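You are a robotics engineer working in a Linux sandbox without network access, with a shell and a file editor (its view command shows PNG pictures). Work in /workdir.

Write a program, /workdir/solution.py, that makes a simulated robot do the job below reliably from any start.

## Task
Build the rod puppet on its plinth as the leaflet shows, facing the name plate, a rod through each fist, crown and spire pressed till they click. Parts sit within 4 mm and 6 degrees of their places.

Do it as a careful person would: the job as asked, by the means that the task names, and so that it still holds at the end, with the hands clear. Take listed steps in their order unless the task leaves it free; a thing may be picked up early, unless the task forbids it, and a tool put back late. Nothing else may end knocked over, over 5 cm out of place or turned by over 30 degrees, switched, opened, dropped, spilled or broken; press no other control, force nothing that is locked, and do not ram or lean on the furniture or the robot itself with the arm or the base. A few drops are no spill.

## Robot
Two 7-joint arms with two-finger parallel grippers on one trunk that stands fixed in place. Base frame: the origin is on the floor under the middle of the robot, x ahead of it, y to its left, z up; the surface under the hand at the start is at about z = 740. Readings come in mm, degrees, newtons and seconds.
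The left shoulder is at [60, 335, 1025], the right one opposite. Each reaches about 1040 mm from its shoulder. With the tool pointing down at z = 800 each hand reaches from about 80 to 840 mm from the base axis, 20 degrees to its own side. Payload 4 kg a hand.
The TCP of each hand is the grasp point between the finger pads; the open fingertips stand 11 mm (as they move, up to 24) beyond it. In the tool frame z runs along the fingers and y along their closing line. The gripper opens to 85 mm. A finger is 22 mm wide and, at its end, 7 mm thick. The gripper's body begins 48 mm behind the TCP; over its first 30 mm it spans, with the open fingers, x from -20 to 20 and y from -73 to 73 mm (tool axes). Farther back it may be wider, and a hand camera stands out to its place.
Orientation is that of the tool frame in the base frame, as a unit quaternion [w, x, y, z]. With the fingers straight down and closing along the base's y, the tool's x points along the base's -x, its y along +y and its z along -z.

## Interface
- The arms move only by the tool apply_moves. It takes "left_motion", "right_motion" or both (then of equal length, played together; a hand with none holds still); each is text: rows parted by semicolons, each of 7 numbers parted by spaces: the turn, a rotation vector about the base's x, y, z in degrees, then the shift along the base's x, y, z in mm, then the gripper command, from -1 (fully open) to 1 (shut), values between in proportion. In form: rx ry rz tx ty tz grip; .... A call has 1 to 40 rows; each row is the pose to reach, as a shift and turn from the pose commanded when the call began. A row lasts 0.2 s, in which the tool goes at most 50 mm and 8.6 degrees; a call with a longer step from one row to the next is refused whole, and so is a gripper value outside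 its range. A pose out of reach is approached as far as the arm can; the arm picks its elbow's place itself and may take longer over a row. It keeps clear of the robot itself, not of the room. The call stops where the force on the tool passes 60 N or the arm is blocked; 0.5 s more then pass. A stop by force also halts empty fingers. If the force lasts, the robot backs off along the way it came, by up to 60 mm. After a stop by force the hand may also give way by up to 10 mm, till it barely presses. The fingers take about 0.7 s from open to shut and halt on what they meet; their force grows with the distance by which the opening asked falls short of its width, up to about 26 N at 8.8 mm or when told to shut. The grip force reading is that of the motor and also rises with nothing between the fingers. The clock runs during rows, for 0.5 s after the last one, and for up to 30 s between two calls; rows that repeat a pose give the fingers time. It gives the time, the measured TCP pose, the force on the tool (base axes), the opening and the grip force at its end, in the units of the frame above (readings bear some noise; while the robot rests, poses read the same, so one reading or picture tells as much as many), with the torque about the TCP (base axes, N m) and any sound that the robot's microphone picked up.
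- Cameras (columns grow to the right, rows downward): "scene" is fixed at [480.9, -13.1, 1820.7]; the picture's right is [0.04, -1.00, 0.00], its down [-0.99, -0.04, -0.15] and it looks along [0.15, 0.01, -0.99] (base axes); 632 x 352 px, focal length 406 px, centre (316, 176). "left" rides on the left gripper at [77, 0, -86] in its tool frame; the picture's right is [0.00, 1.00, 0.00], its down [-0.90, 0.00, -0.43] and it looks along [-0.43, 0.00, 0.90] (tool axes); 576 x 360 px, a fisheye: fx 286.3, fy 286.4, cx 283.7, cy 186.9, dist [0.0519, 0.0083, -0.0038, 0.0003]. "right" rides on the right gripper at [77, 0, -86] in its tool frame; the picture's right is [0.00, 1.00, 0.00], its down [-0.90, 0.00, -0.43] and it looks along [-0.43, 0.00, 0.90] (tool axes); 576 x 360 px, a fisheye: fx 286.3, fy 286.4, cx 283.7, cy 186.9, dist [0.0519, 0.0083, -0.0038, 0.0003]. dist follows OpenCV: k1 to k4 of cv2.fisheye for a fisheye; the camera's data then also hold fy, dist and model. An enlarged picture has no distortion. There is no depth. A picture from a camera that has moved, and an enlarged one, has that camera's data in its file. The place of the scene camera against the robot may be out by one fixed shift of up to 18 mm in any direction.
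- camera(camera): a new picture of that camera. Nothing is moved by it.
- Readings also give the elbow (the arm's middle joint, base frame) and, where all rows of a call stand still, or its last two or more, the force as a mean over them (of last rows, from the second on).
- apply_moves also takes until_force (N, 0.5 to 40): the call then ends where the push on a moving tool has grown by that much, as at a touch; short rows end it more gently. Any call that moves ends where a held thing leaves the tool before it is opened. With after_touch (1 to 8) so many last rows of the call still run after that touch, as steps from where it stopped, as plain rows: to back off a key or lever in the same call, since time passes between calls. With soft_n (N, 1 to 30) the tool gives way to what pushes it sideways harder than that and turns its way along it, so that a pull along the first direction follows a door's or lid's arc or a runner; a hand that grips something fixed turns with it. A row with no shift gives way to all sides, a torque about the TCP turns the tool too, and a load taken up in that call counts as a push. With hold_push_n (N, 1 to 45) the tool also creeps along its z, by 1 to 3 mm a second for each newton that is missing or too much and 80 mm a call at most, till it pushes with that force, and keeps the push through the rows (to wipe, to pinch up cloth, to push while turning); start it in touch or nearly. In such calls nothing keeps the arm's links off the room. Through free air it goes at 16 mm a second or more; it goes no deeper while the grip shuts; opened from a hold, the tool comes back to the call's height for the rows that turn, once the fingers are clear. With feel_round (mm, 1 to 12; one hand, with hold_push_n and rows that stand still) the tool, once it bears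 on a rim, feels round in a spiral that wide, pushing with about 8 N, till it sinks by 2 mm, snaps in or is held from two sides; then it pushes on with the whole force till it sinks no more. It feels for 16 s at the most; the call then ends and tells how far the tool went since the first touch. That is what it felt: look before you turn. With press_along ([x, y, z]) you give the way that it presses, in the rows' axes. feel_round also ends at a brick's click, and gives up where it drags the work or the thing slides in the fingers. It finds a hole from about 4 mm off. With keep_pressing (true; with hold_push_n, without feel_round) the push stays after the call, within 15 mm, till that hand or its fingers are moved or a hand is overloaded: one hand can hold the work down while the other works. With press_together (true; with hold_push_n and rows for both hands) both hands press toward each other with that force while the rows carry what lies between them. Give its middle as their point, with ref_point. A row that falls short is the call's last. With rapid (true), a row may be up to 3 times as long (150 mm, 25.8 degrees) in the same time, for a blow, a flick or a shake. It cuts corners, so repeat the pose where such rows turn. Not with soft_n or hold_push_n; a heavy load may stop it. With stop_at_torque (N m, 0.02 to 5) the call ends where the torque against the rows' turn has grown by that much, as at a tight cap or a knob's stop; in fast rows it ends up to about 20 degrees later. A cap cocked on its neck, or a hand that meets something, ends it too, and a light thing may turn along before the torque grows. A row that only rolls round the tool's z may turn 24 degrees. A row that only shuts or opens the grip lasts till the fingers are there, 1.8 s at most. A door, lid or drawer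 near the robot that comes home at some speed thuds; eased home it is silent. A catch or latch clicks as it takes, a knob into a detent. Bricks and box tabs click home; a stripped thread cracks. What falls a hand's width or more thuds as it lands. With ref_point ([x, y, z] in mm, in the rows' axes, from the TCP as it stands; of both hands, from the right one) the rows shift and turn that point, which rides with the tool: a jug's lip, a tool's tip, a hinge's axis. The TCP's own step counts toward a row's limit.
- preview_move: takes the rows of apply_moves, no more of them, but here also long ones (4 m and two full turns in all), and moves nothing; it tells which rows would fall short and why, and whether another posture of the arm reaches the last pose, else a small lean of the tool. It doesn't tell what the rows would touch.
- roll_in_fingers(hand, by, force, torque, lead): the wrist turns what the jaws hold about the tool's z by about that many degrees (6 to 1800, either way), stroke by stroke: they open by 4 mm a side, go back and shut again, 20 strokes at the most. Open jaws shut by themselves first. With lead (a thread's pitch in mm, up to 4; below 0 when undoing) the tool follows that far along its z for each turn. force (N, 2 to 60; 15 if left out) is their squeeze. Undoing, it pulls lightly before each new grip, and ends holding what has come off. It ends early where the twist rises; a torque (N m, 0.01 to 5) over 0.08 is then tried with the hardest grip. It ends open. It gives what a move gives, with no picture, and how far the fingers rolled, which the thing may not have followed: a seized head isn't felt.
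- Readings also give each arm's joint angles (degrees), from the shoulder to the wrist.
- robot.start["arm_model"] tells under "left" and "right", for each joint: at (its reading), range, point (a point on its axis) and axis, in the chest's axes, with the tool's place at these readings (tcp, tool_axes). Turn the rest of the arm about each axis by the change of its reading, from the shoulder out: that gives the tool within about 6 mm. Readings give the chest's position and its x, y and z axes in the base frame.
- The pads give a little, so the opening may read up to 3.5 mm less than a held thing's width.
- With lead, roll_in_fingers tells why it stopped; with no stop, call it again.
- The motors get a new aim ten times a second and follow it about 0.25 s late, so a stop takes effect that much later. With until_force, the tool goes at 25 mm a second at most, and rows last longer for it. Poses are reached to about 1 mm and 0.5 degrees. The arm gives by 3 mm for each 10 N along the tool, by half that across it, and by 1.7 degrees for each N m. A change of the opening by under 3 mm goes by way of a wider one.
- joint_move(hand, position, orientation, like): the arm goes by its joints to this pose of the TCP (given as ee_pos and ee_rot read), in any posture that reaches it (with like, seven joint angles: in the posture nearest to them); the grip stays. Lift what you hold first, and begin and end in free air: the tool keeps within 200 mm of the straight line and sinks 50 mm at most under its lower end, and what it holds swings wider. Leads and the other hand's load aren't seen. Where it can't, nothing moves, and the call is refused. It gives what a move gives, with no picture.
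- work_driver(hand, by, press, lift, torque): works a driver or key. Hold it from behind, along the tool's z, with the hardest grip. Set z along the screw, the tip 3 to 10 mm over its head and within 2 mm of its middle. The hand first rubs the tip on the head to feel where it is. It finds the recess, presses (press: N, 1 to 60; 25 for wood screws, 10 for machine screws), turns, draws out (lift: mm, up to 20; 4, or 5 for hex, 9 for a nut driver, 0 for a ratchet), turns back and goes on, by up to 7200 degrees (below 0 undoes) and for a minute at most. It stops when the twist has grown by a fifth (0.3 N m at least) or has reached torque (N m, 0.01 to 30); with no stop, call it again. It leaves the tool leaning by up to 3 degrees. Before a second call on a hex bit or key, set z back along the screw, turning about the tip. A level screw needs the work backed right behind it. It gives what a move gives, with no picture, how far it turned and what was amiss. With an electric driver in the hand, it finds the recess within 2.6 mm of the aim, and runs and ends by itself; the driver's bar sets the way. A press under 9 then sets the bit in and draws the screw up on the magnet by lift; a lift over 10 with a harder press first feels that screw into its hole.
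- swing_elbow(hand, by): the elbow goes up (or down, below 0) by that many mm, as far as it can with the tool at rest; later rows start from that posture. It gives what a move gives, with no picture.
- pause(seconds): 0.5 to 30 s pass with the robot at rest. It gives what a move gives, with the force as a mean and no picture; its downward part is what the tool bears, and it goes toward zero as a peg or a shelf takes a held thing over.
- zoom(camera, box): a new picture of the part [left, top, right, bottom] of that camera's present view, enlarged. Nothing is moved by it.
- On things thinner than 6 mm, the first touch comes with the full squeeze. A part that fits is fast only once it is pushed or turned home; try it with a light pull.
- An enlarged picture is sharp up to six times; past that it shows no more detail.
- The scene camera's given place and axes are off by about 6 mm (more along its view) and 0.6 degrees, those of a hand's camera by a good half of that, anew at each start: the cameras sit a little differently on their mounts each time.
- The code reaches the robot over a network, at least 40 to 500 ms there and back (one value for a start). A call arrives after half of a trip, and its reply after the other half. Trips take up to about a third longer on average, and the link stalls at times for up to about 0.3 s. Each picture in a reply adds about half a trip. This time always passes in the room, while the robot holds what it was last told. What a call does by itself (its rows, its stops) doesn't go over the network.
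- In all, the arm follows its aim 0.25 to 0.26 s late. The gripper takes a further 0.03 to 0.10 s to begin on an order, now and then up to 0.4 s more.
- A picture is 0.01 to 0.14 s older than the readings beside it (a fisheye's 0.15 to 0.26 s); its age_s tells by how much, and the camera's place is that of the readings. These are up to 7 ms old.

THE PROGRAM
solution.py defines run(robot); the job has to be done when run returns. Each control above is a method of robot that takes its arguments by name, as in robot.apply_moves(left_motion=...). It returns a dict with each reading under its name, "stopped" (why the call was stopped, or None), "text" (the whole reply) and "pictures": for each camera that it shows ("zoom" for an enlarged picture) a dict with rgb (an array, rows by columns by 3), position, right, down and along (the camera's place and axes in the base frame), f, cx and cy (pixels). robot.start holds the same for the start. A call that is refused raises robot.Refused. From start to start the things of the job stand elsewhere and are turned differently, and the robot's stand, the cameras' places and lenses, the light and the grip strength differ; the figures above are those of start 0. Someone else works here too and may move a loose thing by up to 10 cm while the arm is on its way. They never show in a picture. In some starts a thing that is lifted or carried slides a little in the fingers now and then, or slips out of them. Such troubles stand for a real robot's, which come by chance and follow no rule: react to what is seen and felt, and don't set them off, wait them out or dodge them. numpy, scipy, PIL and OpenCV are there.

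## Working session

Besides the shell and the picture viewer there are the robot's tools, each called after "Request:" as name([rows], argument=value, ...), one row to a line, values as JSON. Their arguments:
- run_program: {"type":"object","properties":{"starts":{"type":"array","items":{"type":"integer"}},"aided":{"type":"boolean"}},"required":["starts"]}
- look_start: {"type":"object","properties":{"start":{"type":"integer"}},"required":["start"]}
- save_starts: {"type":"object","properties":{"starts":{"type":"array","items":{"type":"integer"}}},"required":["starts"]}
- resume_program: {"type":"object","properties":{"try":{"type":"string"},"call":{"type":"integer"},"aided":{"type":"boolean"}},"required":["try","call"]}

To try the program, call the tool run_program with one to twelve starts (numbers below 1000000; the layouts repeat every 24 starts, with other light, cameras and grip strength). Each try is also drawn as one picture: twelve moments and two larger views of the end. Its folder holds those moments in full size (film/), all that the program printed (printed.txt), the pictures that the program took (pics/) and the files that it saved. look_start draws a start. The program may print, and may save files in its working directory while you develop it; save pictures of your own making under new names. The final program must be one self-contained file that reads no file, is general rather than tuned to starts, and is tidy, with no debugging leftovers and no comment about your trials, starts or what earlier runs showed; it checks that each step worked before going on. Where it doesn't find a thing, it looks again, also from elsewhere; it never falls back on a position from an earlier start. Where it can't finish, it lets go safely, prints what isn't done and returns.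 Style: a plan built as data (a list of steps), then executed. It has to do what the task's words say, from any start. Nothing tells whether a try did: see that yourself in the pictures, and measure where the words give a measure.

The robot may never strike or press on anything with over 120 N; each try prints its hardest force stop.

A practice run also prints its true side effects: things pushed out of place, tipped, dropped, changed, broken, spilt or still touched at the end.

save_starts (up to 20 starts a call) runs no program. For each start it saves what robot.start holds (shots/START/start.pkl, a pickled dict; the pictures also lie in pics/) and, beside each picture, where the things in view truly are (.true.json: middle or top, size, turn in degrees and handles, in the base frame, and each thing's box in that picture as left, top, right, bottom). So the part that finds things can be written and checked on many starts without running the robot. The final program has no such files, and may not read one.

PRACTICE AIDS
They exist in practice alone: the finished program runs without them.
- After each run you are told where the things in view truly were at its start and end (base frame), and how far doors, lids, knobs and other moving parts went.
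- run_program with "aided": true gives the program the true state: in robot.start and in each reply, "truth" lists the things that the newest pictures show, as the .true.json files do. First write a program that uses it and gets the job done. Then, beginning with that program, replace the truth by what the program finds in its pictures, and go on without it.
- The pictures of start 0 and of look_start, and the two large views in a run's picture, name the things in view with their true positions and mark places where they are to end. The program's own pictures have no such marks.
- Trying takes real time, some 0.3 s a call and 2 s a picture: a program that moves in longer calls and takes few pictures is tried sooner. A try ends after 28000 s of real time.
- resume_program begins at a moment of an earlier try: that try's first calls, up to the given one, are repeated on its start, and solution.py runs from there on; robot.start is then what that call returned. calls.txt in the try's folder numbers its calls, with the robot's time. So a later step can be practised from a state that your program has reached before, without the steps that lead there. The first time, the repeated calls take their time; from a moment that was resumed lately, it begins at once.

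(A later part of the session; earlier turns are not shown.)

```bash
cd /workdir; cat src/55_hand.py; cat src/90_plan.py; grep -c pop runs/033*/log.txt
```

```text
# ------------------------------------------------------------------------------------------- hands

WORK_AREA = np.array([660, -70, 760.0])
CARRYING_ROOM = np.array([[480, -400, TABLE_Z], [900, 300, 1120]])
WIDE_BERTH, NARROW_BERTH = (28.0, 0.2), (14.0, 0.05)
RETREATS = ((120, 0), (120, 120), (0, 120), (220, 0), (50, 50), (220, 120))
SWEEPS = np.array([1, 1, 0.7, 0.8, 0.5, 0.5, 0.35])
LINKS, LINK_RADIUS = 12, 55.0
MARGIN, EMPTY = 3.0, 2.5


class Hand:
    """One arm with its gripper and camera."""

    def __init__(self, robot, side, things):
        self.robot, self.side, self.things = robot, side, things
        self.chain = Chain(robot.start["arm_model"][side], np.array(robot.start["chest position"]))
        self.other = self.load = self.hold = None
        self.clicked, self.rng = False, np.random.default_rng(0)
        self.read(robot.start)
        self.aim, self.lag, self.opening = self.tool, np.zeros(3), 85.0
        self.camera = Camera(self)

    def read(self, reply):
        w, x, y, z = reply[f"{self.side}_ee_rot"]
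        self.tool = pose(reply[f"{self.side}_ee_pos"], Rotation.from_quat([x, y, z, w]).as_matrix())
        self.q = np.array(reply[f"{self.side}_joint angles"], float)
        self.force = np.array(reply[f"{self.side}_force"], float)
        self.width = reply[f"{self.side}_width"]
        if self.load:
            self.load.pose = self.tool @ self.hold

    def call(self, control, **arguments):
        reply = control(**arguments)
        self.other.read(reply)
        self.read(reply)
        self.clicked |= any(sound in str(reply.get("heard")) for sound in ("snap", "click"))
        for hand in (self, self.other):
            if hand.load and hand.width < EMPTY:
                lost, hand.load, hand.aim = hand.load, None, hand.tool
                lost.pose = None
                raise Lost(f"the {lost.name} slipped out of the fingers")
        return reply

    def rest(self, seconds=0.5):
        return self.call(self.robot.pause, seconds=seconds)

    def pinched(self, shape, T):
        """The points of a shape at this pose that lie between the pads, in the tool's frame."""
        points = place(inv(self.tool) @ T, shape.surface[0][:3000])
        return points[(abs(points[:, 0]) < 12) & (abs(points[:, 2] - finger_end(self.width) + 18) < 19)]

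    def spans(self, shape, T):
        """Whether a shape at this pose just fills the gap between the pads."""
        y = self.pinched(shape, T)[:, 1]
        return all(abs(np.max(side * y, initial=-9) - self.width / 2 - 0.8) < 3.5 for side in (-1, 1))

    @property
    def obstacles(self):
        return [b for b in self.things if b.pose is not None and b is not self.load and b is not self.other.load]

    def spheres(self, q=None, tool=None, loaded=True):
        """The spheres of arm, hand and load: as they are now, or in these postures."""
        if q is None:
            q, tool = self.q, self.tool
        own, elbow, wrist = self.chain.forward(q)
        shares = np.linspace(0, 1, 7)[:, None]
        elbow, wrist = elbow[..., None, :], wrist[..., None, :]
        links = np.concatenate([self.chain.shoulder + shares[1:] * (elbow - self.chain.shoulder),
                                elbow + shares[1:] * (wrist - elbow)], -2)
        links = np.concatenate([links, np.full(links.shape[:-1] + (1,), LINK_RADIUS)], -1)
        carried = gripper(round(min(85, max(self.width, 0))))
        if self.load and loaded:
            cloud = self.load.shape.cloud
            cloud = cloud[::max(1, len(cloud) // 80)]
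            carried = np.vstack([carried, np.c_[place(self.hold, cloud), np.full(len(cloud), 2.0)]])
        return np.concatenate([links, moved(own if tool is None else tool, carried)], -2)

    def clearance(self, q, tool=None):
        spheres = self.spheres(q, tool)
        return np.minimum.reduce([clearance(spheres, self.obstacles), apart(spheres, self.other.spheres()),
                                  apart(spheres[..., 6:, :], TRUNK)])

    def reaches(self, ways):
        """Whether the wrist is within the arm's length and well clear of things all along each way."""
        wrists = ways[..., :3, 3] - WRIST_TO_TCP * ways[..., :3, 2]
        within = np.all(norm(wrists - self.chain.shoulder, axis=-1) < UPPER_LINK + LOWER_LINK - 8, 1)
        trunk = (norm(wrists[within, :, None] - TRUNK[:, :3], axis=-1) - TRUNK[:, 3]).min((1, 2))
        within[within] = np.minimum(clearance(wrists[within], self.obstacles, 80.0) - 16, trunk - 7) > LINK_RADIUS
        return within

    def efforts(self, ways):
        """For each way (a few tool poses) and posture: what it costs, and the joint angles along it."""
        q = self.chain.postures(ways)
        elbow = self.chain.forward(q)[1]
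        cost = self.chain.strain(q) + np.tile((SWIVELS - 15) / 70, 2) ** 2
        room = bounds_clearance(elbow)
        cost += np.clip(120 - room, 0, None) / 40
        cost[(room < 70) | (elbow[..., 1] * self.chain.outward < 60) | (elbow[..., 2] < 960)] = np.inf
        steps = abs(np.diff(q, axis=1, append=q[:, -1:])).max((1, 3))
        return np.where(steps < 50, cost.max(1), np.inf), np.swapaxes(q, 1, 2)

    def choices(self, ways, costs, margin, avoid=None):
        """The ways whose start is clear by the margin and whose arm is clear all along, the cheapest
        first: their number, and the joint angles and spheres along them."""
        costs = np.where(self.reaches(ways), costs, np.inf)
        rows = np.argsort(costs)[:min(1500, np.isfinite(costs).sum())]
        if not len(rows):
            return
        effort, q = self.efforts(ways[rows])
        effort = effort + abs(q[:, :, 0] - self.q).max(-1) / 70 + costs[rows, None]
        order = np.argsort(effort, axis=None)[:np.isfinite(effort).sum()]
        failures = np.zeros(len(rows))
        for i, k in zip(*np.unravel_index(order, effort.shape)):
            if failures[i] < 8:
                spheres = self.spheres(q[i, k], ways[rows[i]])
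                if (avoid is not None and apart(spheres[:, LINKS:], avoid).min() < 0
                        or clearance(spheres[0, LINKS:], self.obstacles) < margin):
                    failures[i] = np.inf
                elif (clearance(spheres[:, :LINKS], self.obstacles).min() > 15
                      and apart(spheres[:, 6:], TRUNK).min() > 5
                      and (avoid is None or apart(spheres[:, :LINKS], avoid).min() > 0)):
                    failures[i] += 4
                    yield rows[i], q[i, k], spheres
                else:
                    failures[i] += 1

    def go(self, ways, costs=0.0, margin=MARGIN, avoid=None):
        """Goes to the start of the cheapest way that it can reach, and tells which that is."""
        other = self.other.spheres() + [0, 0, 0, margin]
        choices = self.choices(ways, costs, margin, other if avoid is None else np.vstack([other, avoid]))
        tried, leeways = [], (40, 120, np.inf) if self.load else (np.inf, np.inf)
        for i, q, _ in itertools.islice(choices, 6):
            if max(gap(ways[i, 0], self.tool)) < 1.5 or self._travel(ways[i, 0], q[0], *WIDE_BERTH, leeways[0]):
                return i
            tried.append((i, q))
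        for leeway, (i, q) in itertools.product(leeways[1:], tried[:3]):
            if self._travel(ways[i, 0], q[0], *NARROW_BERTH, leeway):
                return i
        raise NoWay(f"the {self.side} hand finds no clear way")

    def park(self, avoid=None):
        """Goes up to its own side of the table."""
        outward = self.chain.outward
        directions = heading(np.array([-12, 10, -35]) * outward, -52)
        poses = self.viewpoints(WORK_AREA + 330 * outward * Y, directions, [440, 520])
        self.go(poses[:, None], margin=20, avoid=avoid)

    def _travel(self, target, goal, *limits):
        """Follows a clear route by the joints, in shorter legs where a long one is refused."""
        for longest in (150, 50, 20):
            route = self._route(goal, *limits)
            if route is None:
                return False
            with contextlib.suppress(self.robot.Refused):
                for q in [q for leg in zip(route, route[1:]) for q in self._halts(*leg, longest)][:-1]:
                    self._joint_move(self.chain.forward(q)[0], q)
                self._joint_move(target, goal)
                return True
        return False

    def _halts(self, a, b, longest):
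        """Postures on the way from a to b between which the tool goes nearly straight."""
        way = self.chain.forward(np.linspace(a, b, 20))[0][:, :3, 3]
        if (abs(b - a).max() <= longest and way[:, 2].min() > min(way[0, 2], way[-1, 2]) - 35
                and norm(way - np.linspace(way[0], way[-1], 20), axis=1).max() < 170):
            return [b]
        middle = max(np.linspace(a, b, 11)[4:7], key=lambda q: min(abs(q[5]), 25))
        return self._halts(a, middle, longest) + self._halts(middle, b, longest)

    def _lures(self, q, other, rng):
        """Postures towards which a route may leave its end q: drawn back and up, folded, and scattered."""
        end = self.chain.forward(q)[0]
        options = self.chain.postures(np.array([shifted(end, up * Z - back * end[:3, 2]) for up, back in RETREATS]))
        yield from options[np.arange(len(options)), norm(options - q, axis=-1).argmin(1)]
        while True:
            folded = np.where(rng.random(7) < 0.5, q, other) + rng.normal(size=7) * [20, 0, 20, 0, 10, 10, 10]
            folded[[1, 3]] = rng.uniform([10, 35], [45, 100])
            yield folded
            yield (q + rng.random(7) * (other - q) + rng.normal(size=7) * rng.uniform(8, 35)
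                   - rng.random() * np.array([0, 25, 0, 15, 0, 0, 0]))
            yield q + rng.normal(size=7) * 30

    def _route(self, goal, margin, slope, leeway):
        """Postures from here to the goal with straight ways between them, or None.  The ways are clear
        by the margin, and by less towards both ends, and keep low over the table but for the leeway.
        Paths grow from both ends till two of them meet."""
        error = self.tool[:3, 3] - self.chain.forward(self.q)[0][:3, 3]
        ends = self.tool, self.chain.forward(goal)[0]
        rooms = self.clearance(self.q, self.tool), self.clearance(goal)
        corners = np.vstack([CARRYING_ROOM, *(end[:3, 3] for end in ends)])

        def advance(a, b):
            """The posture b if the way there is clear, else one well short of the obstacle, or None."""
            q = np.linspace(a, b, int(abs((b - a) * SWEEPS).max() / 1.2) + 3)
            tools = shifted(self.chain.forward(q)[0], error * np.exp(-abs(q - self.q).max(1, keepdims=True) / 20))
            need = np.minimum(margin, np.min([room - 2 + slope * norm((tools - end)[:, :3, 3], axis=1)
                                              for end, room in zip(ends, rooms)], 0))
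            need[abs(tools[:, :3, 3] - tools[:, :3, 3].clip(corners.min(0), corners.max(0))).max(1) > leeway] = np.inf
            for k in range(1, len(q), 12):
                blocked = self.clearance(q[k:k + 12], tools[k:k + 12]) < need[k:k + 12]
                if blocked.any():
                    return next(filter(self.chain.steady, q[3:int(0.8 * (k + blocked.argmax()))][::-1]), None)
            return b

        def grow(paths, target):
            path = min(paths, key=lambda path: norm((path[-1] - target) * SWEEPS))
            if (q := advance(path[-1], target)) is not None:
                paths.append([*path, q])
            return q

        def straightened(path):
            k = next((k for k in range(len(path) - 1, 1, -1) if advance(path[0], path[k]) is path[k]), 1)
            return path[:1] + (straightened(path[k:]) if len(path) > 1 else [])

        if advance(self.q, goal) is goal:
            return [self.q, goal]
        trees = [[self.q]], [[goal]]
        lures = [filter(self.chain.steady, self._lures(*pair, self.rng)) for pair in ((self.q, goal), (goal, self.q))]
        for side in (0, 1) * 130:
            q = grow(trees[side], next(lures[side]))
            if q is not None and grow(trees[1 - side], q) is q:
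                return straightened(trees[0][-1] + trees[1][-1][-2::-1])
        return None

    def _joint_move(self, target, q):
        x, y, z, w = Rotation.from_matrix(target[:3, :3]).as_quat().tolist()
        reply = self.call(self.robot.joint_move, hand=self.side, position=target[:3, 3].tolist(),
                          orientation=[w, x, y, z], like=q.tolist())
        self.aim = self.tool if reply["stopped"] else target
        self.lag = (self.tool - self.aim)[:3, 3] / 2
        if reply["stopped"]:
            raise Trouble(f"the {self.side} arm was stopped: {reply['stopped']}")

    def slide(self, target=None, opening=None, step=30.0, settle=1, insist=True, **options):
        """Moves the tool along a straight line, so many mm a row, and sets the fingers.  If it insists,
        a free other hand that is in the way has to make room."""
        start, target = self.aim, self.aim if target is None else target
        self.opening = self.opening if opening is None else float(np.clip(opening, 0, 85))
        distance, turn = gap(target, start)
        count = min(max(1, math.ceil(distance / step), math.ceil(turn / min(6, step))), 40 - settle)
        way = between(start, target, np.minimum(np.arange(1, count + settle + 1) / count, 1))
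        rows = np.c_[rotvec(way[:, :3, :3] @ start[:3, :3].T), way[:, :3, 3] - start[:3, 3],
                     np.full(len(way), 1 - self.opening / 42.5)]
        motion = "; ".join(" ".join(f"{v:.3f}" for v in row) for row in rows)
        reply = self.call(self.robot.apply_moves, **{f"{self.side}_motion": motion}, **options)
        self.aim = target
        if "out of reach" in reply["text"]:
            self.aim = self.tool
            if insist and "the other arm" in reply["text"] and not self.other.load:
                self.other.park()
                return self.slide(target, None, step, settle, False, **options)
            if not reply["stopped"] and gap(self.tool, target)[0] > 6:
                raise NoWay(f"the {self.side} arm falls short")
        elif "on the row's line" in (reply["stopped"] or "") and distance > 0.1:
            done = (self.tool[:3, 3] - start[:3, 3]) @ (target[:3, 3] - start[:3, 3]) / distance ** 2
            self.aim = between(start, target, [np.clip(done, 0, 1)])[0]
        elif reply["stopped"]:
            self.aim = self.tool
        else:
            self.lag = (self.lag + (self.tool - self.aim)[:3, 3]) / 2
        return reply

    def open(self):
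        if self.opening < 85 and not self.load:
            self.slide(opening=85)

    def let_go(self, least=0.0):
        """Opens the fingers a little and draws them back along themselves."""
        self.load = None
        self.slide(opening=max(self.width + FINGER_PLAY, least), settle=2)
        self.slide(backed(self.aim, [25])[0], step=4, settle=0, until_force=8)
        self.slide(backed(self.aim, [BACK_OFF - 25])[0], step=15)

    def carry(self, target, **options):
        """Moves the load along a straight line to this pose."""
        wanted = target @ inv(self.hold)
        turn = wanted[:3, :3] @ self.tool[:3, :3].T
        return self.slide(pose(wanted[:3, 3] - self.lag, turn @ self.aim[:3, :3]), **options)

    def viewpoints(self, point, directions, distances, glances=(0,)):
        """Tool poses from which the camera sees a point clear of the fingers: at every roll, and
        looking past it sideways by these angles."""
        directions = np.reshape(directions, (-1, 1, 1, 3))
        rolls = rot(Z * np.arange(0, 360, 30.0)[:, None])[:, None] @ rot(np.outer(glances, Y)) @ rot(X * -14)
        eyes = point - directions * np.reshape(distances, (-1, 1, 1))
        return (pose(eyes, axes_from(directions, np.cross(directions, [0.01, 0, 1])) @ rolls.reshape(-1, 3, 3))
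                @ inv(self.camera.mount)).reshape(-1, 4, 4)


class Camera:
    """The camera that rides on a hand."""

    def __init__(self, hand):
        self.hand, self.lens = hand, hand.robot.start["pictures"][hand.side]
        self.mount = inv(hand.tool) @ camera_pose(self.lens)
        self.correction, self.colour_table = np.eye(4), None

    def balance(self, views):
        """Learns the camera's colours from the table top, the bluest of what it shows."""
        tones = np.vstack([v.table_tones() for v in views if v.camera is self])
        warmth = tones[:, 0] + tones[:, 1]
        self.colour_table = colour_table(np.median(tones[warmth < np.percentile(warmth, 20) + 0.07], 0))

    @property
    def pose(self):
        return self.hand.tool @ self.mount @ self.correction

    def screens(self):
        """The spheres of the robot that may stand in the way."""
        spheres = np.vstack([h.spheres(loaded=False) for h in (self.hand, self.hand.other)])
        return spheres[norm(spheres[:, :3] - self.pose[:3, 3], axis=1) > spheres[:, 3] + 25]

    def view(self, points=None):
        """A new view: of all, or enlarged to hold the points; None if they are out of sight."""
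        robot, side = self.hand.robot, self.hand.side
        if points is None:
            return self._view(robot.camera(camera=side)["pictures"][side])
        size = np.array(self.lens["rgb"].shape[1::-1])
        pixels = to_pixels(self.lens, self.pose, points)
        if not np.all((pixels > 0) & (pixels < size), 1).any():
            return None
        low, high = np.clip(pixels.min(0) - 4, 0, size), np.clip(pixels.max(0) + 4, 0, size)
        half = np.maximum((high - low) / 2, size[0] / 14)
        middle = np.clip((low + high) / 2, half, size - half)
        box = np.rint([*middle - half, *middle + half]).astype(int).tolist()
        return self._view(robot.zoom(camera=side, box=box)["pictures"]["zoom"])

    def _view(self, picture):
        """The picture's place is taken from the hand's reading, so that eye and fingers agree."""
        return View(picture | {"position": place(self.hand.tool, self.mount[:3, 3])}, self, self.screens())

# -------------------------------------------------------------------------------------------- plan

@dataclass
class Step:
    """One part and its seat in the puppet's frame.  'through' names what it has to enter on its way
    down, each with the height above the seat at which they meet."""
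    name: str
    shape: Shape
    position: tuple
    through: dict
    yaw: float = 0.0
    tenon: bool = False
    clicks: bool = False

    @property
    def seat(self):
        return pose(self.position, rot(Z * self.yaw))

    @property
    def rise(self):
        return max(self.through.values())

    @property
    def mate(self):
        """The name of what the part rests in."""
        return list(self.through)[-1]

    @property
    def touch(self):
        """The force that counts as a touch on the way in."""
        return 2.5 if self.tenon else 4.0

    @property
    def tip(self):
        """The point of the part that goes in first."""
        return -Z * self.rise * self.tenon

    def hangs_on(self, name):
        """Whether this part turns along with the one so named."""
        return self.tenon and (self.mate == name or STEPS[self.mate].hangs_on(name))

    def covers(self, other):
        """Whether this part, once fitted, bars the other's way to its seat."""
        stacked = self.mate == other.mate == "centre rod" and self.position[2] > other.position[2]
        return stacked or other.name in self.through


PLAN = [
    Step("centre rod", CENTRE_ROD, (0, 0, -25), {"plinth": 25}),
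    Step("skirt", SKIRT, (0, 0, 0), {"centre rod": 199}),
    Step("belt", BELT, (0, 0, 95), {"centre rod": 104}),
    Step("torso", TORSO, (0, 0, 109), {"centre rod": 90}),
    Step("wing", WING, (0, 30, 148.8), {"torso": 14}, tenon=True),
    Step("collar", COLLAR, (0, 0, 169), {"centre rod": 30}),
    Step("left upper arm", UPPER_ARM, (28, 0, 162.2), {"torso": 14}, tenon=True),
    Step("right upper arm", UPPER_ARM, (-28, 0, 162.2), {"torso": 14}, yaw=180, tenon=True),
    Step("left forearm", FOREARM, (72, 0, 132.2), {"left upper arm": 14}, tenon=True),
    Step("right forearm", FOREARM, (-72, 0, 132.2), {"right upper arm": 14}, tenon=True),
    Step("left hand rod", HAND_ROD, (72, -50, -22), {"left forearm": 165.7, "plinth": 22}),
    Step("right hand rod", HAND_ROD, (-72, -50, -22), {"right forearm": 165.7, "plinth": 22}),
    Step("head", HEAD, (0, 0, 180), {"centre rod": 19}),
    Step("crown", CROWN, (0, 0, 236), {"head": 10}, clicks=True),
    Step("spire", SPIRE, (0, 0, 266), {"crown": 9}, clicks=True),
]
STEPS = {step.name: step for step in PLAN}
SEATS = {"plinth": np.eye(4), **{step.name: step.seat for step in PLAN}}
runs/033_start1010/log.txt:0
runs/033_start1011/log.txt:0
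runs/033_start1013/log.txt:0
runs/033_start1016/log.txt:0
runs/033_start1017/log.txt:0
runs/033_start1025/log.txt:0
runs/033_start1028/log.txt:1
```

```bash
cd /workdir; cat src/65_grasps.py; cat dev/tail.py
```

```text
# ------------------------------------------------------------------------------------------ grasps

FINGER_PLAY, BACK_OFF, LIFT = 10.0, 65.0, 65.0
BACKING = (0, 8, 20, 40, BACK_OFF)
HANDOVER_COST = 6.0
LENS_ROOM = (77, 0, -86, 36)


def across(point, direction, cost=0.0):
    """A place to pinch a part along one direction."""
    return np.array(point, float), [direction], cost


def around(point, axis, cost=0.0, ways=6):
    """A place to pinch a part along so many directions square to an axis."""
    axis = unit(axis)
    return np.array(point, float), rot(np.outer(np.arange(ways) * 180 / ways, axis)) @ (Z if axis[1] else Y), cost


def squarely(point, axis, cost=0.0):
    """A place where a limb twists in the fingers unless they meet its flat sides."""
    return around(point, axis, cost, 2)


PINCHES = {
    CENTRE_ROD: [across((0, 0, z), Y, cost) for z, cost in ((200, 0), (160, 0), (112, 0), (70, 1))],
    HAND_ROD: [across((0, 0, z), Y, cost) for z, cost in ((189, 0), (150, 1), (110, 1))],
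    SKIRT: [across((0, 0, z), Y) for z in (80, 55)],
    BELT: [across((0, 0, 7), Y), across((0, 0, 9.5), Y), across((14, 0, 7), Z, 1)],
    COLLAR: [*(across((0, 0, z), Y) for z in (5, 7, 9.3)), across((9, 0, 5), Z, 2)],
    TORSO: [across((0, 0, 47), X, 0.5), around((0, 0, 6), Z, 0.5), across((0, 0, 45), Y), across((0, 29, 33), X, 1),
            across((22, 0, 44), Y, 1.5), across((-22, 0, 44), Y, 1.5)],
    WING: [across((0, 0, -8), X, 4), *(across((x, 0, z), Y) for x, z in ((0, 72), (27, 48), (-27, 48), (0, 45)))],
    HEAD: [around((0, 0, 44), Z), around((0, 0, 6), Z, 1), around((0, 0, 62), Z, 2)],
    UPPER_ARM: [squarely((2, 0, 4.4), X), squarely((13, 0, 3.4), X), squarely((22.2, 0, -14), Z, 0.5),
                squarely((25.5, 0, -28), (-5.5, 0, 21), 0.5), squarely((44, 0, -38), Z, 0.5),
                across((44, 0, -38), Z, 1), across((0, 0, -9), Y, 2)],
    FOREARM: [squarely((0, -20, 6.5), Y), squarely((0, 0, 6.5), Z), squarely((0, -50, 6.5), Z, 0.5),
              across((0, -50, 6.5), Z, 4)],
    CROWN: [across((0, 0, z), Y, cost) for z, cost in ((4.5, 0), (6, 0), (12, 2), (15, 2), (22.5, 2))],
    SPIRE: [across((0, 0, 5), Y), across((0, 0, 7), Y), across((0, 0, 9.3), Y), across((0, 0, 17), Y, 3)],
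    BODY_TRAY: [around((85, 42, 48), Z)],
    LIMB_TRAY: [around((x, 62, 45), Z) for x in (-85, -20)] + [around((38, y, 58), Z) for y in (45, -35)],
}
LIMBS = (UPPER_ARM, FOREARM)


def backed(tools, distances):
    """For each tool pose, the poses so far back along the fingers."""
    return tools[..., None, :, :] @ pose(np.outer(distances, -Z))


def raised(tools, heights):
    return pose(np.outer(heights, Z)) @ tools[..., None, :, :]


def finger_room(ways, openings, bodies, bounded=True):
    """The least clearance of the gripper along each way, a row of tool poses."""
    openings, free = np.broadcast_to(np.rint(np.minimum(openings, 85)), len(ways)), np.full(len(ways), 10.0)
    for k in range(ways.shape[1]):
        for opening in np.unique(openings[free > 0]):
            rows = np.flatnonzero((openings == opening) & (free > 0))
            spheres = moved(ways[rows, k], gripper(opening))
            free[rows] = np.minimum(free[rows], clearance(spheres, bodies, 10.0, bounded))
    return free


def pinches(shape, site, frames, pads, cost):
    """The grasps of a shape round a site, with the tool turned in these ways and its fingertips so far
    beyond and beside the site, at which the pads meet it face to face.  The cost is one for all, or one
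    for each way."""
    skin = np.vstack([shape.surface[0][:3000], shape.edges[0]]) - site
    x, y, z = np.moveaxis((skin[norm(skin, axis=1) < 50] @ frames).astype(np.float32), -1, 0)
    weight = (shape.surface[0].mean(0) - site) @ frames
    for depth, side in pads:
        under = np.array([(abs(x - side) < 11 + k) & (abs(z - depth + 18.5) < 18.5 + k) for k in (-3.5, 0, 2)])
        reach = np.array([np.where(under, way, -99).max(-1) for way in (y, -y)])
        high, low, slope = reach[0, 1], -reach[1, 1], (np.diff(reach, axis=1) / [[3.5], [2]]).max((0, 1))
        contacts = under[1] & np.array([y > high[:, None] - 0.4, y < low[:, None] + 0.4])
        spots = np.array([np.sum(contacts * v, -1) / (contacts.sum(-1) + 1e-9) for v in (x, z)])
        off, (aside, ahead), width = norm(spots[:, 0] - spots[:, 1], axis=0), spots.mean(1), high - low
        bite = depth - np.where(contacts, z, depth).min(-1).max(0)
        costs = (cost + off / 3 + 3 * slope + abs(aside - side) / 8 + np.clip(9 - depth + ahead, 0, None) / 4
                 + np.clip(8 - bite, 0, None) ** 2 / 3 + np.hypot(weight[:, 0] - aside, weight[:, 2] - ahead) / 60)
        for k in np.flatnonzero((off < np.clip(width / 6, 3, 6)) & (slope < 0.45) & (width > 4) & (width < 78)):
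            tcp = site + frames[k] @ [side, (high[k] + low[k]) / 2, depth - finger_end(width[k])]
            yield pose(tcp, frames[k]), width[k], costs[k]


def usable(shape, found):
    """The tool poses, openings and costs of the grasps, each either way round, that leave the fingers
    room and keep the part away from the palm and the lens."""
    tools, widths, costs = map(np.array, zip(*found))
    tools, widths, costs = np.vstack([tools, tools * [-1, -1, 1, 1]]), np.tile(widths, 2), np.tile(costs, 2)
    alone, spheres = [Body("", shape, np.eye(4))], gripper(85)
    shy = np.vstack([spheres[(spheres[:, 2] < -55) & (abs(spheres[:, 1]) < 30)], LENS_ROOM])
    clear = finger_room(backed(tools, [0, 10, 25]), widths + FINGER_PLAY, alone, False) > 1.5
    clear[clear] = clearance(moved(tools[clear], shy), alone, 10.0, False) > 6
    return tools[clear], widths[clear], costs[clear]


@lru_cache(maxsize=None)
def grasps(shape):
    """Tool poses in a part's frame at which it can be held well, their openings and costs."""
    found, pads = [], ((3, 0), (5, 0), (11, 0), (19, 0), (6, 6), (6, -6))
    for site, closings, cost in PINCHES[shape]:
        for closing in closings:
            frames = rot(np.outer(np.arange(0, 360, 15), closing)) @ axes_from(closing, X if closing[2] > 0.9 else Z)
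            found += pinches(shape, site, frames[..., [1, 2, 0]], pads, cost)
    return usable(shape, found)


@lru_cache(maxsize=8)
def level_grasps(shape, up):
    """The grasps of a shape, and more that come from above with level fingertips when it lies this way up."""
    up = unit(up)
    exact = [np.cross(np.cross(ways[0], ways[-1]), up) if len(ways) > 1 else ways[0] for _, ways, _ in PINCHES[shape]]
    closings = unit([*heading(np.arange(0, 180, 10)) @ axes_from(up, [0.6, 0.48, 0.64]).T,
                     *(way for way in exact if norm(way) > 0.1 and abs(unit(way) @ up) < 0.2)])
    frames = axes_from(np.cross(closings, np.cross(closings, up)), closings)
    frames = (frames[:, None] @ rot(np.outer([0, 12, -12, 27, -27], Y))).reshape(-1, 3, 3)
    pads = list(itertools.product((3.5, 5.5, 11), (0, 4, -4, 8, -8)))
    found = []
    for site, ways, _ in PINCHES[shape]:
        skew = np.degrees(np.arccos(np.clip(abs(frames[:, :, 1] @ np.transpose(ways)).max(1), 0, 1))) * (shape in LIMBS)
        found += pinches(shape, site, frames, pads, 1.0 + np.clip(skew - 8, 0, None) / 4)
    return tuple(map(np.concatenate, zip(grasps(shape), usable(shape, found)))) if found else grasps(shape)


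def grasps_for(part):
    up = part.pose[2, :3]
    return grasps(part.shape) if part.shape.round or up[2] > 0.98 else level_grasps(part.shape, tuple(up.round(2)))


def spins(shape):
    """The turns that leave a shape as it is."""
    return pose(rotation=rot(np.outer(np.arange(0, 360, 15 if shape.round else 360), Z)))


def way_costs(hand, ways, heights, widths, bodies, least=1):
    """What it costs a hand to follow each way.  The fingers are shut on the part at these heights over
    the way's middle pose, and a little open as they back off from it; they need the least room given."""
    rows = np.flatnonzero(hand.reaches(ways))
    free = finger_room(raised(ways[rows, 1], heights), widths[rows], bodies)
    rows, free = rows[free > least], free[free > least]
    free = np.minimum(free, finger_room(backed(ways[rows, 1], BACKING), widths[rows] + FINGER_PLAY, bodies))
    rows, free = rows[free > least], free[free > least]
    costs = np.full(len(ways), np.inf)
    for some in np.array_split(np.arange(len(rows)), len(rows) // 500 + 1):
        if len(some):
            costs[rows[some]] = hand.efforts(ways[rows[some]])[0].min(1) + 4 * np.clip(1 - free[some] / 6, 0, 1) ** 2
    return costs


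def pick_ways(hand, part, lift, tools, widths, bodies):
    """For each grasp and each of the part's spins: the way to pick the part up, and its cost."""
    level = pose(rotation=rot(Z * math.degrees(math.atan2(part.pose[2, 1], part.pose[2, 0])) * part.shape.round))
    at = (part.pose @ level @ spins(part.shape) @ tools[:, None]).reshape(-1, 4, 4)
    ways = np.stack([backed(at, [BACK_OFF])[:, 0], at, shifted(at, lift * Z)], 1)
    costs = way_costs(hand, ways, [0, 8, 20, 40] if lift else [-2],
                      np.repeat(widths, len(at) // len(tools)), [b for b in bodies if b is not part])
    return ways.reshape(len(tools), -1, 3, 4, 4), costs.reshape(len(tools), -1)


def place_ways(hand, shape, seat, rise, tools, widths, bodies, least):
    """For each grasp and each of the part's spins: the way to lower it onto its seat, and its cost."""
    at = (seat @ spins(shape) @ tools[:, None]).reshape(-1, 4, 4)
    ways = np.stack([shifted(at, rise * Z), at, backed(at, [BACK_OFF])[:, 0]], 1)
    costs = way_costs(hand, ways, np.linspace(-1, rise, int(rise / 15) + 2),
                      np.repeat(widths, len(at) // len(tools)), bodies, least)
    return ways.reshape(len(tools), -1, 3, 4, 4), costs.reshape(len(tools), -1)


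def shortlist(tools, costs, most, spacing=1.0):
    """The cheapest grasps that differ clearly from each other."""
    order, best = np.argsort(costs)[:np.isfinite(costs).sum()], []
    while len(order) and len(best) < most:
        best.append(order[0])
        order = order[norm((tools[order] - tools[order[0]])[:, :3] / [0.45, 0.45, 0.45, 7], axis=(1, 2)) > spacing]
    return np.array(best, int)


def sharing_costs(tool, width, tools, widths, least=5):
    """What it costs to take a part by each of these grasps while another hand holds it."""
    giver = np.vstack([moved(tool, gripper(round(width))),
                       moved(backed(tool, [0, 15]), gripper(round(min(85, width + FINGER_PLAY)))).reshape(-1, 4)])
    free = np.array([apart(moved(backed(T, [0, 15, 40]), gripper(round(min(85, w + FINGER_PLAY)))), giver).min()
                     if np.dot(T[:3, 2], tool[:3, 2]) < 0.35 else 0 for T, w in zip(tools, widths)])
    return np.where(free > least, 3 * np.clip(1 - free / 20, 0, 1) ** 2 + tools[:, :3, 2] @ tool[:3, 2] + 1, np.inf)


def passing_costs(tools, widths, *takings):
    """What it costs to go on from each of these grasps by one of the other hand's takings."""
    return HANDOVER_COST + np.array([np.min(sharing_costs(tool, width, *takings[:2]) + takings[2], initial=np.inf)
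                                     for tool, width in zip(tools, widths)])

# ---------------------------------------------------------------- development tail (not in the final program)
import pickle, time, os, json, resource, traceback
np.set_printoptions(suppress=True, linewidth=200, precision=2)
TRUE_NAMES = {'puppet plinth': PLINTH, 'centre rod': CENTRE_ROD, 'carved skirt': SKIRT, 'carved belt': BELT, 'painted torso': TORSO, 'gilt back wing': WING, 'gilt collar': COLLAR, 'white-faced head': HEAD, 'upper arm': UPPER_ARM, 'forearm': FOREARM, 'hand rod': HAND_ROD, 'gilt crown': CROWN, 'crown spire': SPIRE}
class Spy:
    def __init__(s, robot):
        s._r = robot; s.start = robot.start; s.Refused = robot.Refused; s.log = open('log.txt', 'w'); s.n = 0; s.t = 0; s.last_truth = None; s.t0 = time.time()
    def note(s, *a):
        print('   #', *a, file=s.log, flush=True)
    def __getattr__(s, name):
        f = getattr(s._r, name)
        def g(**k):
            d = {a: (v if not a.endswith('motion') else f"{v.count(';')+1}r " + ' '.join(f'{float(x):.1f}' for x in v.split(';')[-1].split())) if a not in ('position', 'like', 'orientation') else np.round(v, 0 if a != 'orientation' else 2).tolist() for a, v in k.items()}
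            try: r = f(**k)
            except s.Refused as e:
                s.n += 1
                print('REFUSED', name, *d.values(), e, file=s.log, flush=True); raise
            s.n += 1; s.t = r.get('time_s', s.t)
            side = k.get('hand') or next((a[:-7] for a in k if a.endswith('motion')), None)
            out = {a[len(side) + 1:]: r[a] for a in r if side and a in (side + '_ee_pos', side + '_force', side + '_width')}
            if name == 'pause': out = {a: r[a] for a in ('left_force', 'right_force')}
            if name == 'joint_move': out['dq'] = round(abs(np.array(r[side + '_joint angles']) - k['like']).max())
            extra = {a: r[a] for a in r if not a.startswith(('left_', 'right_', 'chest')) and 'joints allow' not in a and a not in ('text', 'pictures', 'time_s', 'truth') and r[a]}
            print(s.n, f'{s.t:.0f}s', name, (side or '')[:1].upper() if name == 'apply_moves' else '', *d.values(), '->', *out.values(), extra or '', file=s.log, flush=True)
            if any(w in r['text'] for w in ('click', 'thud', 'crack')) and not extra: s.note('TEXT', r['text'][-300:])
            if r.get('truth'):
                t = r['truth']; s.last_truth = t['things'] if isinstance(t, dict) else t
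            return r
        return g
def pack(v, **extra):
    p = dict(v.lens); p['rgb'] = cv2.imencode('.png', v.rgb)[1]
    return dict(picture=p, camera=v.camera.hand.side, screens=v.screens.astype('f4'), correction=v.camera.correction, **extra)
def against_truth(robot, b):
    near = [x for x in robot.last_truth or [] if TRUE_NAMES.get(x['name']) is b.shape]
    if not near or b.pose is None: return ''
    x = min(near, key=lambda x: norm(b.centre - x['centre']))
    yaw = '' if b.shape.round else f" yaw{wrap(np.degrees(np.arctan2(b.pose[1, 0], b.pose[0, 0])) - x['yaw']):+.0f}"
    return f"E={np.round(b.centre - x['centre'], 1)}{yaw} tilt {angle(b.pose[:3, 2], Z):.0f}/{x['tilt']}"
def instrument(robot):
    os.makedirs('looks', exist_ok=True); count = [0]
    locate = Scene.locate
    def spy_locate(scene, spreads, views):
        before = {b.name: b.pose for b in scene.known}
        out = locate(scene, spreads, views); count[0] += 1
        pickle.dump(dict(views=[pack(v) for v in views], before=before, spreads={b.name: r for b, r in spreads.items()}, tools={h.side: h.tool for h in scene.hands}, loads={h.side: h.load and h.load.name for h in scene.hands}, after={b.name: b.pose for b in spreads}, truth=robot.last_truth), open(f'looks/{count[0]:03}.pkl', 'wb'))
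        for b, f in out.items():
            if b.name != 'plinth' or f.match < .7 or norm(b.centre - place(before[b.name], b.shape.centre)) > 1:
                robot.note(f"look {count[0]}: {b.name} m={f.match:.2f} L={f.length:.0f} d={np.round(b.centre - place(before[b.name], b.shape.centre), 1)} r={np.round(rotvec(b.pose[:3, :3] @ before[b.name][:3, :3].T), 1)}", against_truth(robot, b))
        return out
    Scene.locate = spy_locate
    missed = Scene.missed
    def spy_missed(scene, views, bodies):
        out = missed(scene, views, bodies)
        if out:
            count[0] += 1
            pickle.dump(dict(views=[pack(v) for v in views], before={b.name: b.pose for b in scene.known}, truth=robot.last_truth), open(f'looks/{count[0]:03}.pkl', 'wb'))
            robot.note(f'look {count[0]}: MISSED', [(b.name, against_truth(robot, b)) for b in out])
        return out
    Scene.missed = spy_missed
    pictures = Scene._pictures; visits = []
    def visit(*a):
        V = pictures(*a); visits.append([pack(v) for v in V]); return V
    Scene._pictures = staticmethod(visit)
    survey = Scene.survey
    def spy_survey(scene, *a, **k):
        visits.clear()
        try: return survey(scene, *a, **k)
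        finally:
            pickle.dump(dict(visits=visits, truth=robot.last_truth, after={b.name: b.pose for b in scene.things}), open(f'visits{scene.surveys if scene.surveys > 1 else ""}.pkl', 'wb')); visits.clear()
            robot.note('surveyed; missing:', [b.name for b in scene.things if b.pose is None])
            pickle.dump(dict(poses={b.name: b.pose for b in scene.things}, table=scene.table), open(f'scene{scene.surveys}.pkl', 'wb'))
    Scene.survey = spy_survey
    seek = Scene.seek_load
    def spy_seek(scene, hand, views):
        T = hand.load.pose; seek(scene, hand, views)
        if hand.load.pose is not T: robot.note('SLID', np.round(hand.load.centre - place(T, hand.load.shape.centre), 1), round(gap(T, hand.load.pose)[1]), 'deg')
    Scene.seek_load = spy_seek
    def traced(cls, name):
        plain = getattr(cls, name)
        def g(self, *a, **k):
            c = time.process_time(); robot.note('>', name, *[getattr(x, 'side', None) or x.name for x in a if hasattr(x, 'side') or hasattr(x, 'name')])
            try: out = plain(self, *a, **k)
            except Exception as e:
                if not getattr(e, 'noted', 0): robot.note('!!', name, type(e).__name__, e); e.noted = 1
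                raise
            finally:
                if time.process_time() - c > 4: robot.note('<', name, f'cpu {time.process_time() - c:.0f}')
            if name == 'sight': robot.note(f'doubt {out[1]:.2f}')
            return out
        setattr(cls, name, g)
    for name in ('pickings', 'watch', 'grip', 'hand_over', 'set_down', 'sight', 'enter', 'press', 'fit_part', 'check', 'inspect', 'adjust', 'settle', 'make_room', 'slide_tray', 'recover'):
        if hasattr(Builder, name): traced(Builder, name)
    grip = Builder.grip
    def spy_grip(self, hand, part, grasp, width, *a, **k):
        robot.note(f'grasp at {grasp[:3, 3].round(0)} z={grasp[:3, 2]} y={grasp[:3, 1]} w={width:.1f}; world z={(part.pose @ grasp)[:3, 2]}')
        return grip(self, hand, part, grasp, width, *a, **k)
    Builder.grip = spy_grip
    carry_out = Builder.carry_out
    def spy_carry_out(self, step):
        sc = self.scene
        state = dict(n=robot.n, start={k: robot.start[k] for k in robot.start if k != 'truth'}, poses={b.name: b.pose for b in sc.things + [sc.unseen]}, built=[b.name for b in sc.built], table=sc.table, surveys=sc.surveys, tray_homes={t.name: T for t, T in self.tray_homes.items()}, clicked=set(self.clicked),
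                     hands=[dict(aim=h.aim, opening=h.opening, correction=h.camera.correction, colour_table=h.camera.colour_table, extra=getattr(h, 'dev_state', None)) for h in sc.hands])
        pickle.dump(state, open(f'state_{PLAN.index(step):02}.pkl', 'wb'))
        robot.note(f'===== {PLAN.index(step)} {step.name}  call {robot.n} sim {robot.t:.0f} real {time.time() - robot.t0:.0f} cpu {time.process_time():.0f} mem {resource.getrusage(0).ru_maxrss // 1024}')
        if PLAN.index(step) >= DEV.get('stop', 99): raise Trouble('dev stop')
        if DEV.get('survey_only'):
            sc.survey([(step.shape, step.seat)]); raise SystemError('surveyed')
        return carry_out(self, step)
    Builder.carry_out = spy_carry_out
DEV = json.load(open('/workdir/dev/dev.json')) if os.path.exists('/workdir/dev/dev.json') else {}
ATTEMPTS = DEV.get('attempts', ATTEMPTS)
if DEV.get('twist'):
    STEPS['head'].yaw = DEV['twist']; _finish = Builder.finish
    def twisted_finish(self):
        STEPS['head'].yaw = 0; return _finish(self)
    Builder.finish = twisted_finish
_plain_run = run
def run(robot):
    resumed = robot.start.get('time_s', 0) > 0
    robot = Spy(robot); instrument(robot)
    try:
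        if resumed:
            state = pickle.load(open(DEV['state'], 'rb')); now = robot.start; robot.start = state['start']; robot.n = state['n']
            init = Builder.__init__
            def restored(self, r):
                init(self, r); sc = self.scene; self.troubles = set()
                for b in sc.things + [sc.unseen]: b.pose = state['poses'][b.name]
                sc.built = [self.bodies[n] for n in state['built']]; sc.table = state['table']; sc.surveys = state['surveys']; self.clicked = state.get('clicked', set()); self.tray_homes = {self.bodies[n]: T for n, T in state.get('tray_homes', {}).items()}
                for h, d in zip(sc.hands, state['hands']):
                    h.aim, h.opening, h.camera.correction, h.camera.colour_table = d['aim'], d['opening'], d['correction'], d['colour_table']
                sc.hands[0].rest()
            Builder.__init__ = restored
            inner = Builder.carry_out
            Builder.carry_out = lambda self, step: None if step.name in state['built'] and self.bodies[step.name] in self.scene.built else inner(self, step)
        _plain_run(robot)
    except Exception:
        robot.note(traceback.format_exc()); print(traceback.format_exc()[-600:] if 'surveyed' not in traceback.format_exc() else 'surveyed')
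    robot.note(f'===== end call {robot.n} sim {robot.t:.0f} real {time.time() - robot.t0:.0f} cpu {time.process_time():.0f} mem {resource.getrusage(0).ru_maxrss // 1024}')
```

```bash
cd /workdir; grep -n -A28 "^HEAD\|^CROWN" src/25_models.py | head -90; grep -n -B25 -A25 pop runs/033_start1028/log.txt | cut -c1-220
```

```text
59:HEAD = Shape([_skull,
60-              limb([0, -17.8, 37], [0, -24.9, 27.2], 2, 2.4, WHITE),
61-              *(limb([x, 3.3, 33], [x, 3.3, 26.8], 3, 3, BLACK | GOLD) for x in (-16.6, 16.6)),
62-              lathe([(55, 4.5), (64, 4.5), (66, 3.2)], WOOD)],
63-             [hole(CIRCLE, 0, 0, 0, 5.3, facing=-1),
64-              *(paint(_skull, np.multiply(line, [side, 1])) for side in (-1, 1) for line in _features)])
65-
66:CROWN = Shape([lathe([(0, 18), (2.1, 20.2), (3, 21), (9, 21), (10.5, 19), (15.8, 19.6), (23, 17.5), (28.3, 12.3),
67-                      (30, 9.1)], [GOLD, BLACK] + [GOLD | RED] * 5 + [GOLD]),
68-               lathe([(29, 3.5), (37, 3.5), (39, 2.3)], WOOD)],
69-              [hole(CIRCLE, 0, 0, 0, 4.8, facing=-1)])
70-
71-SPIRE = Shape([lathe([(0, 9), (10, 9), (12.5, 6.4), (17, 7.4), (24, 4.3), (32, 1.1)], RED)])
72-
73-UPPER_ARM = Shape([flat_below(limb([0, 0, 4.8], [17.2, 0, 4.4], 7.8, 7, GREEN)),
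74-                   limb([17.2, 0, 4.4], [21.7, 0, -11], 7, 6.2, GREEN),
75-                   lathe(drum(-17, -11, 7.7, 1), GOLD, x=22.3),
76-                   limb([23.2, 0, -17], [28.1, 0, -37.7], 6, 6.1, WHITE),
77-                   limb([28.1, 0, -37.7], [38, 0, -37.7], 6.1, 5.4, WHITE),
78-                   lathe(drum(ELBOW[2] - 15, ELBOW[2], 8.5, 1.3), WHITE, x=ELBOW[0]),
79-                   tenon(3, 3, 14)],
80-                  [hole(SQUARE, *ELBOW, 3.4), hole(SQUARE, *ELBOW - 15 * Z, 3.4, facing=-1)])
81-
82-FOREARM = Shape([lathe(drum(0, 13, 8, 2), WHITE),
83-                 limb([0, -2, 6.5], [0, -40, 6.5], 6.3, 4.7, WHITE),
84-                 stack(CIRCLE, drum(33, 38.7, 6.2, 1), GOLD, pose([0, 0, 6.5], rot(X * 90))),
85-                 lathe(drum(1.5, 11.5, 9, 2.3), WHITE, y=FIST[1]),
86-                 *(limb([3.9 * k, -58, 7.2], [4.4 * k, 3.7 * abs(k) - 66.5, 9], 2, 1.5, WHITE)
87-                   for k in (-1.2, -0.4, 0.4, 1.2)),
88-                 tenon(3, 3, 14)],
89-                [hole(CIRCLE, *FIST + 11.5 * Z, 5.2), hole(CIRCLE, *FIST + 1.5 * Z, 5.2, facing=-1)])
90-
91-BODY_TRAY = Shape([block(0, 0, 115, 70, 0, TRAY_HEIGHT, WOOD),
92-                   lathe([(19, 13), (62, 13), (62, 5.6), (TRAY_HEIGHT, 5.6)], WOOD, 85, 42)], cell=2)
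93-
94-LIMB_TRAY = Shape([block(0, 0, 115, 85, 0, TRAY_HEIGHT, WOOD),
1452-   # look 83: head m=0.78 L=2175 d=[0.4 0.2 0.3] r=[-0.5 -1.4 -2.8] E=[-0.   0.1  1.5] yaw-1 tilt 2/0
1453-   # look 83: crown m=0.81 L=2047 d=[ 0.1 -0.1 -0.1] r=[-0.1  0.5 -0.2] E=[-0.2  0.2  1.2] tilt 1/0
1454-   # look 83: spire m=0.89 L=777 d=[-0.3 -0.1  0.2] r=[-0.3 -0.1 -0. ] E=[-0.6 -0.   0.5] tilt 1/0
1455-   # < inspect cpu 6
1456-   # ===== 14 spire  call 999 sim 1799 real 2070 cpu 181 mem 474
1457-   # > adjust head
1458-   # > watch left
1459-1000 1808s apply_moves L 2r 0.0 0.0 0.0 0.0 0.0 0.0 -1.0 -> [542.0, -46.3, 1074.4] [0.0, 0.4, 0.0] 85.1 
1460-1001 1811s joint_move  left [570.0, 10.0, 1003.0] [-0.03, 0.93, -0.3, 0.21] [30.0, 28.0, -13.0, 84.0, 25.0, 50.0, -18.0] -> [570.0, 10.2, 1002.9] [0.5, 0.0, 0.2] 85.1 1 
1461-1002 1815s joint_move  left [671.0, 32.0, 1117.0] [0.4, 0.72, 0.54, -0.14] [-8.0, 37.0, -30.0, 67.0, -30.0, 56.0, -75.0] -> [670.8, 32.1, 1116.3] [-0.2, 0.1, 0.7] 85.1 1 
1462-1003 1816s pause  0.5 -> [1.1, 0.7, 0.3] [0.3, 0.2, 0.3] 
1463-1004 1816s zoom  left [236, 55, 326, 137] -> 
1464-1005 1816s zoom  right [268, 114, 350, 196] -> 
1465-1006 1824s joint_move  right [537.0, -63.0, 1260.0] [0.62, 0.01, 0.79, -0.0] [0.0, 8.0, -64.0, 107.0, -88.0, -64.0, -106.0] -> [537.5, -63.0, 1259.6] [-1.0, 0.3, -0.3] 85.3 5 
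1466-1007 1827s joint_move  right [605.0, -64.0, 1073.0] [0.62, 0.01, 0.79, -0.0] [19.0, 31.0, -39.0, 119.0, -60.0, -73.0, -139.0] -> [605.1, -63.4, 1072.7] [-0.3, -0.7, -0.3] 85.3 2 
1467-1008 1828s joint_move  right [654.0, -64.0, 1012.0] [0.62, 0.01, 0.79, -0.0] [21.0, 41.0, -31.0, 116.0, -51.0, -72.0, -145.0] -> [654.1, -63.7, 1011.3] [0.0, 0.3, 1.3] 85.3 1 
1468-1009 1830s pause  0.5 -> [0.2, 0.5, 0.0] [0.2, -0.2, 0.0] 
1469-1010 1830s zoom  left [231, 54, 333, 137] -> 
1470-1011 1830s zoom  right [217, 78, 334, 238] -> 
1471-   # look 84: head m=0.78 L=523 d=[ 0.9 -0.1 -0.9] r=[-0.2  0.2  1.1] E=[ 0.9 -0.   0.6] yaw+0 tilt 1/0
1472-   # grasp at [-0. -4. 45.] z=[-0.    0.97 -0.26] y=[-1.  0.  0.] w=39.2; world z=[ 0.97  0.01 -0.24]
1473-   # > grip right head
1474-1012 1832s apply_moves R 6r -0.2 0.2 1.1 25.3 -1.1 -6.6 -0.2 -> [678.9, -65.6, 1004.9] [0.0, -0.2, 1.1] 49.3 
1475-1013 1835s apply_moves R 9r 0.0 0.0 0.0 31.1 0.2 -7.6 -0.2 5 -> [710.3, -65.8, 997.0] [1.0, 0.6, -0.6] 49.3 
1476-1014 1837s apply_moves R 5r 0.0 0.0 0.0 7.8 0.4 -1.5 -0.2 5 -> [717.7, -64.0, 996.0] [0.4, 0.2, -0.1] 49.3 
1477:1015 1838s apply_moves R 2r 0.0 0.0 0.0 0.0 0.0 0.0 1.0 -> [717.7, -64.0, 995.9] [0.0, -0.7, -0.3] 38.5 {'heard': 'pop'}
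1478-1016 1840s pause  0.5 -> [0.7, -0.1, -0.3] [-0.5, -0.6, 0.7] 
1479-1017 1842s apply_moves R 10r 0.0 0.0 -8.4 0.1 1.0 0.1 1.0 6 -> [717.5, -63.9, 996.1] [0.3, 0.9, 0.1] 38.5 
1480-   # > settle head right
1481-1018 1845s apply_moves R 7r 0.0 -0.0 -0.1 0.2 0.3 -4.0 1.0 4.0 -> [718.9, -64.1, 995.6] [-0.3, -1.1, 0.7] 38.5 {'stopped': "stopped in row 6 (right hand): the force on the tool changed by as much as was asked; the c
1482-1019 1846s apply_moves R 3r 0.0 0.0 0.0 0.0 0.0 0.0 -0.1 -> [718.9, -64.0, 995.6] [0.1, 0.0, -0.6] 49.3 
1483-1020 1848s apply_moves R 7r 0.0 0.0 0.0 -24.1 3.4 5.9 -0.1 8 -> [694.4, -59.6, 1001.5] [0.0, 0.8, 0.1] 49.3 
1484-1021 1850s apply_moves R 4r 0.0 0.0 0.0 -38.5 5.5 9.5 -0.1 -> [656.0, -54.9, 1010.6] [1.3, 0.1, -0.5] 48.6 
1485-   # > check head
1486-1022 1851s pause  0.5 -> [-0.1, -0.7, 0.0] [-0.3, 0.0, -0.7] 
1487-1023 1851s zoom  left [116, 0, 327, 132] -> 
1488-1024 1851s zoom  right [69, 0, 480, 236] -> 
1489-1025 1851s zoom  left [224, 51, 349, 134] -> 
1490-1026 1851s zoom  right [195, 63, 346, 247] -> 
1491-   # look 85: head m=0.79 L=1069 d=[-0.9  1.3  0.6] r=[ 0.1  0.2 -0.6] E=[ 1.  -0.1  1. ] yaw+0 tilt 1/0
1492-   # look 85: centre rod m=0.79 L=1051 d=[-0.1  0.4 -0.5] r=[-0.2 -0.1 -1.5] E=[-0.3 -0.4  0.5] tilt 0/0
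1493-1027 1858s joint_move  left [505.0, 333.0, 1060.0] [0.24, 0.5, 0.83, 0.03] [-81.0, 28.0, -99.0, 108.0, 30.0, 50.0, -144.0] -> [504.9, 333.1, 1060.1] [-0.2, -0.1, -0.1] 85.1 7 
1494-1028 1860s joint_move  right [545.0, -37.0, 1154.0] [0.62, 0.05, 0.78, -0.04] [27.0, 25.0, -46.0, 109.0, -80.0, -83.0, -124.0] -> [544.5, -36.9, 1154.1] [-0.2, -0.4, 0.8] 49.1 3 
1495-1029 1863s joint_move  right [646.0, -19.0, 1101.0] [0.58, -0.15, 0.8, -0.01] [49.0, 23.0, 11.0, 110.0, -56.0, -32.0, -131.0] -> [646.2, -18.7, 1101.2] [0.7, -0.7, 0.0] 49.1 1 
1496-1030 1868s joint_move  right [498.0, -342.0, 1058.0] [0.21, -0.15, 0.96, -0.13] [83.0, 21.0, 97.0, 110.0, -21.0, 45.0, -142.0] -> [498.4, -341.9, 1058.2] [0.7, 0.2, 0.3] 49.1 7 
1497-   # ===== end call 1030 sim 1868 real 2175 cpu 183 mem 474
```

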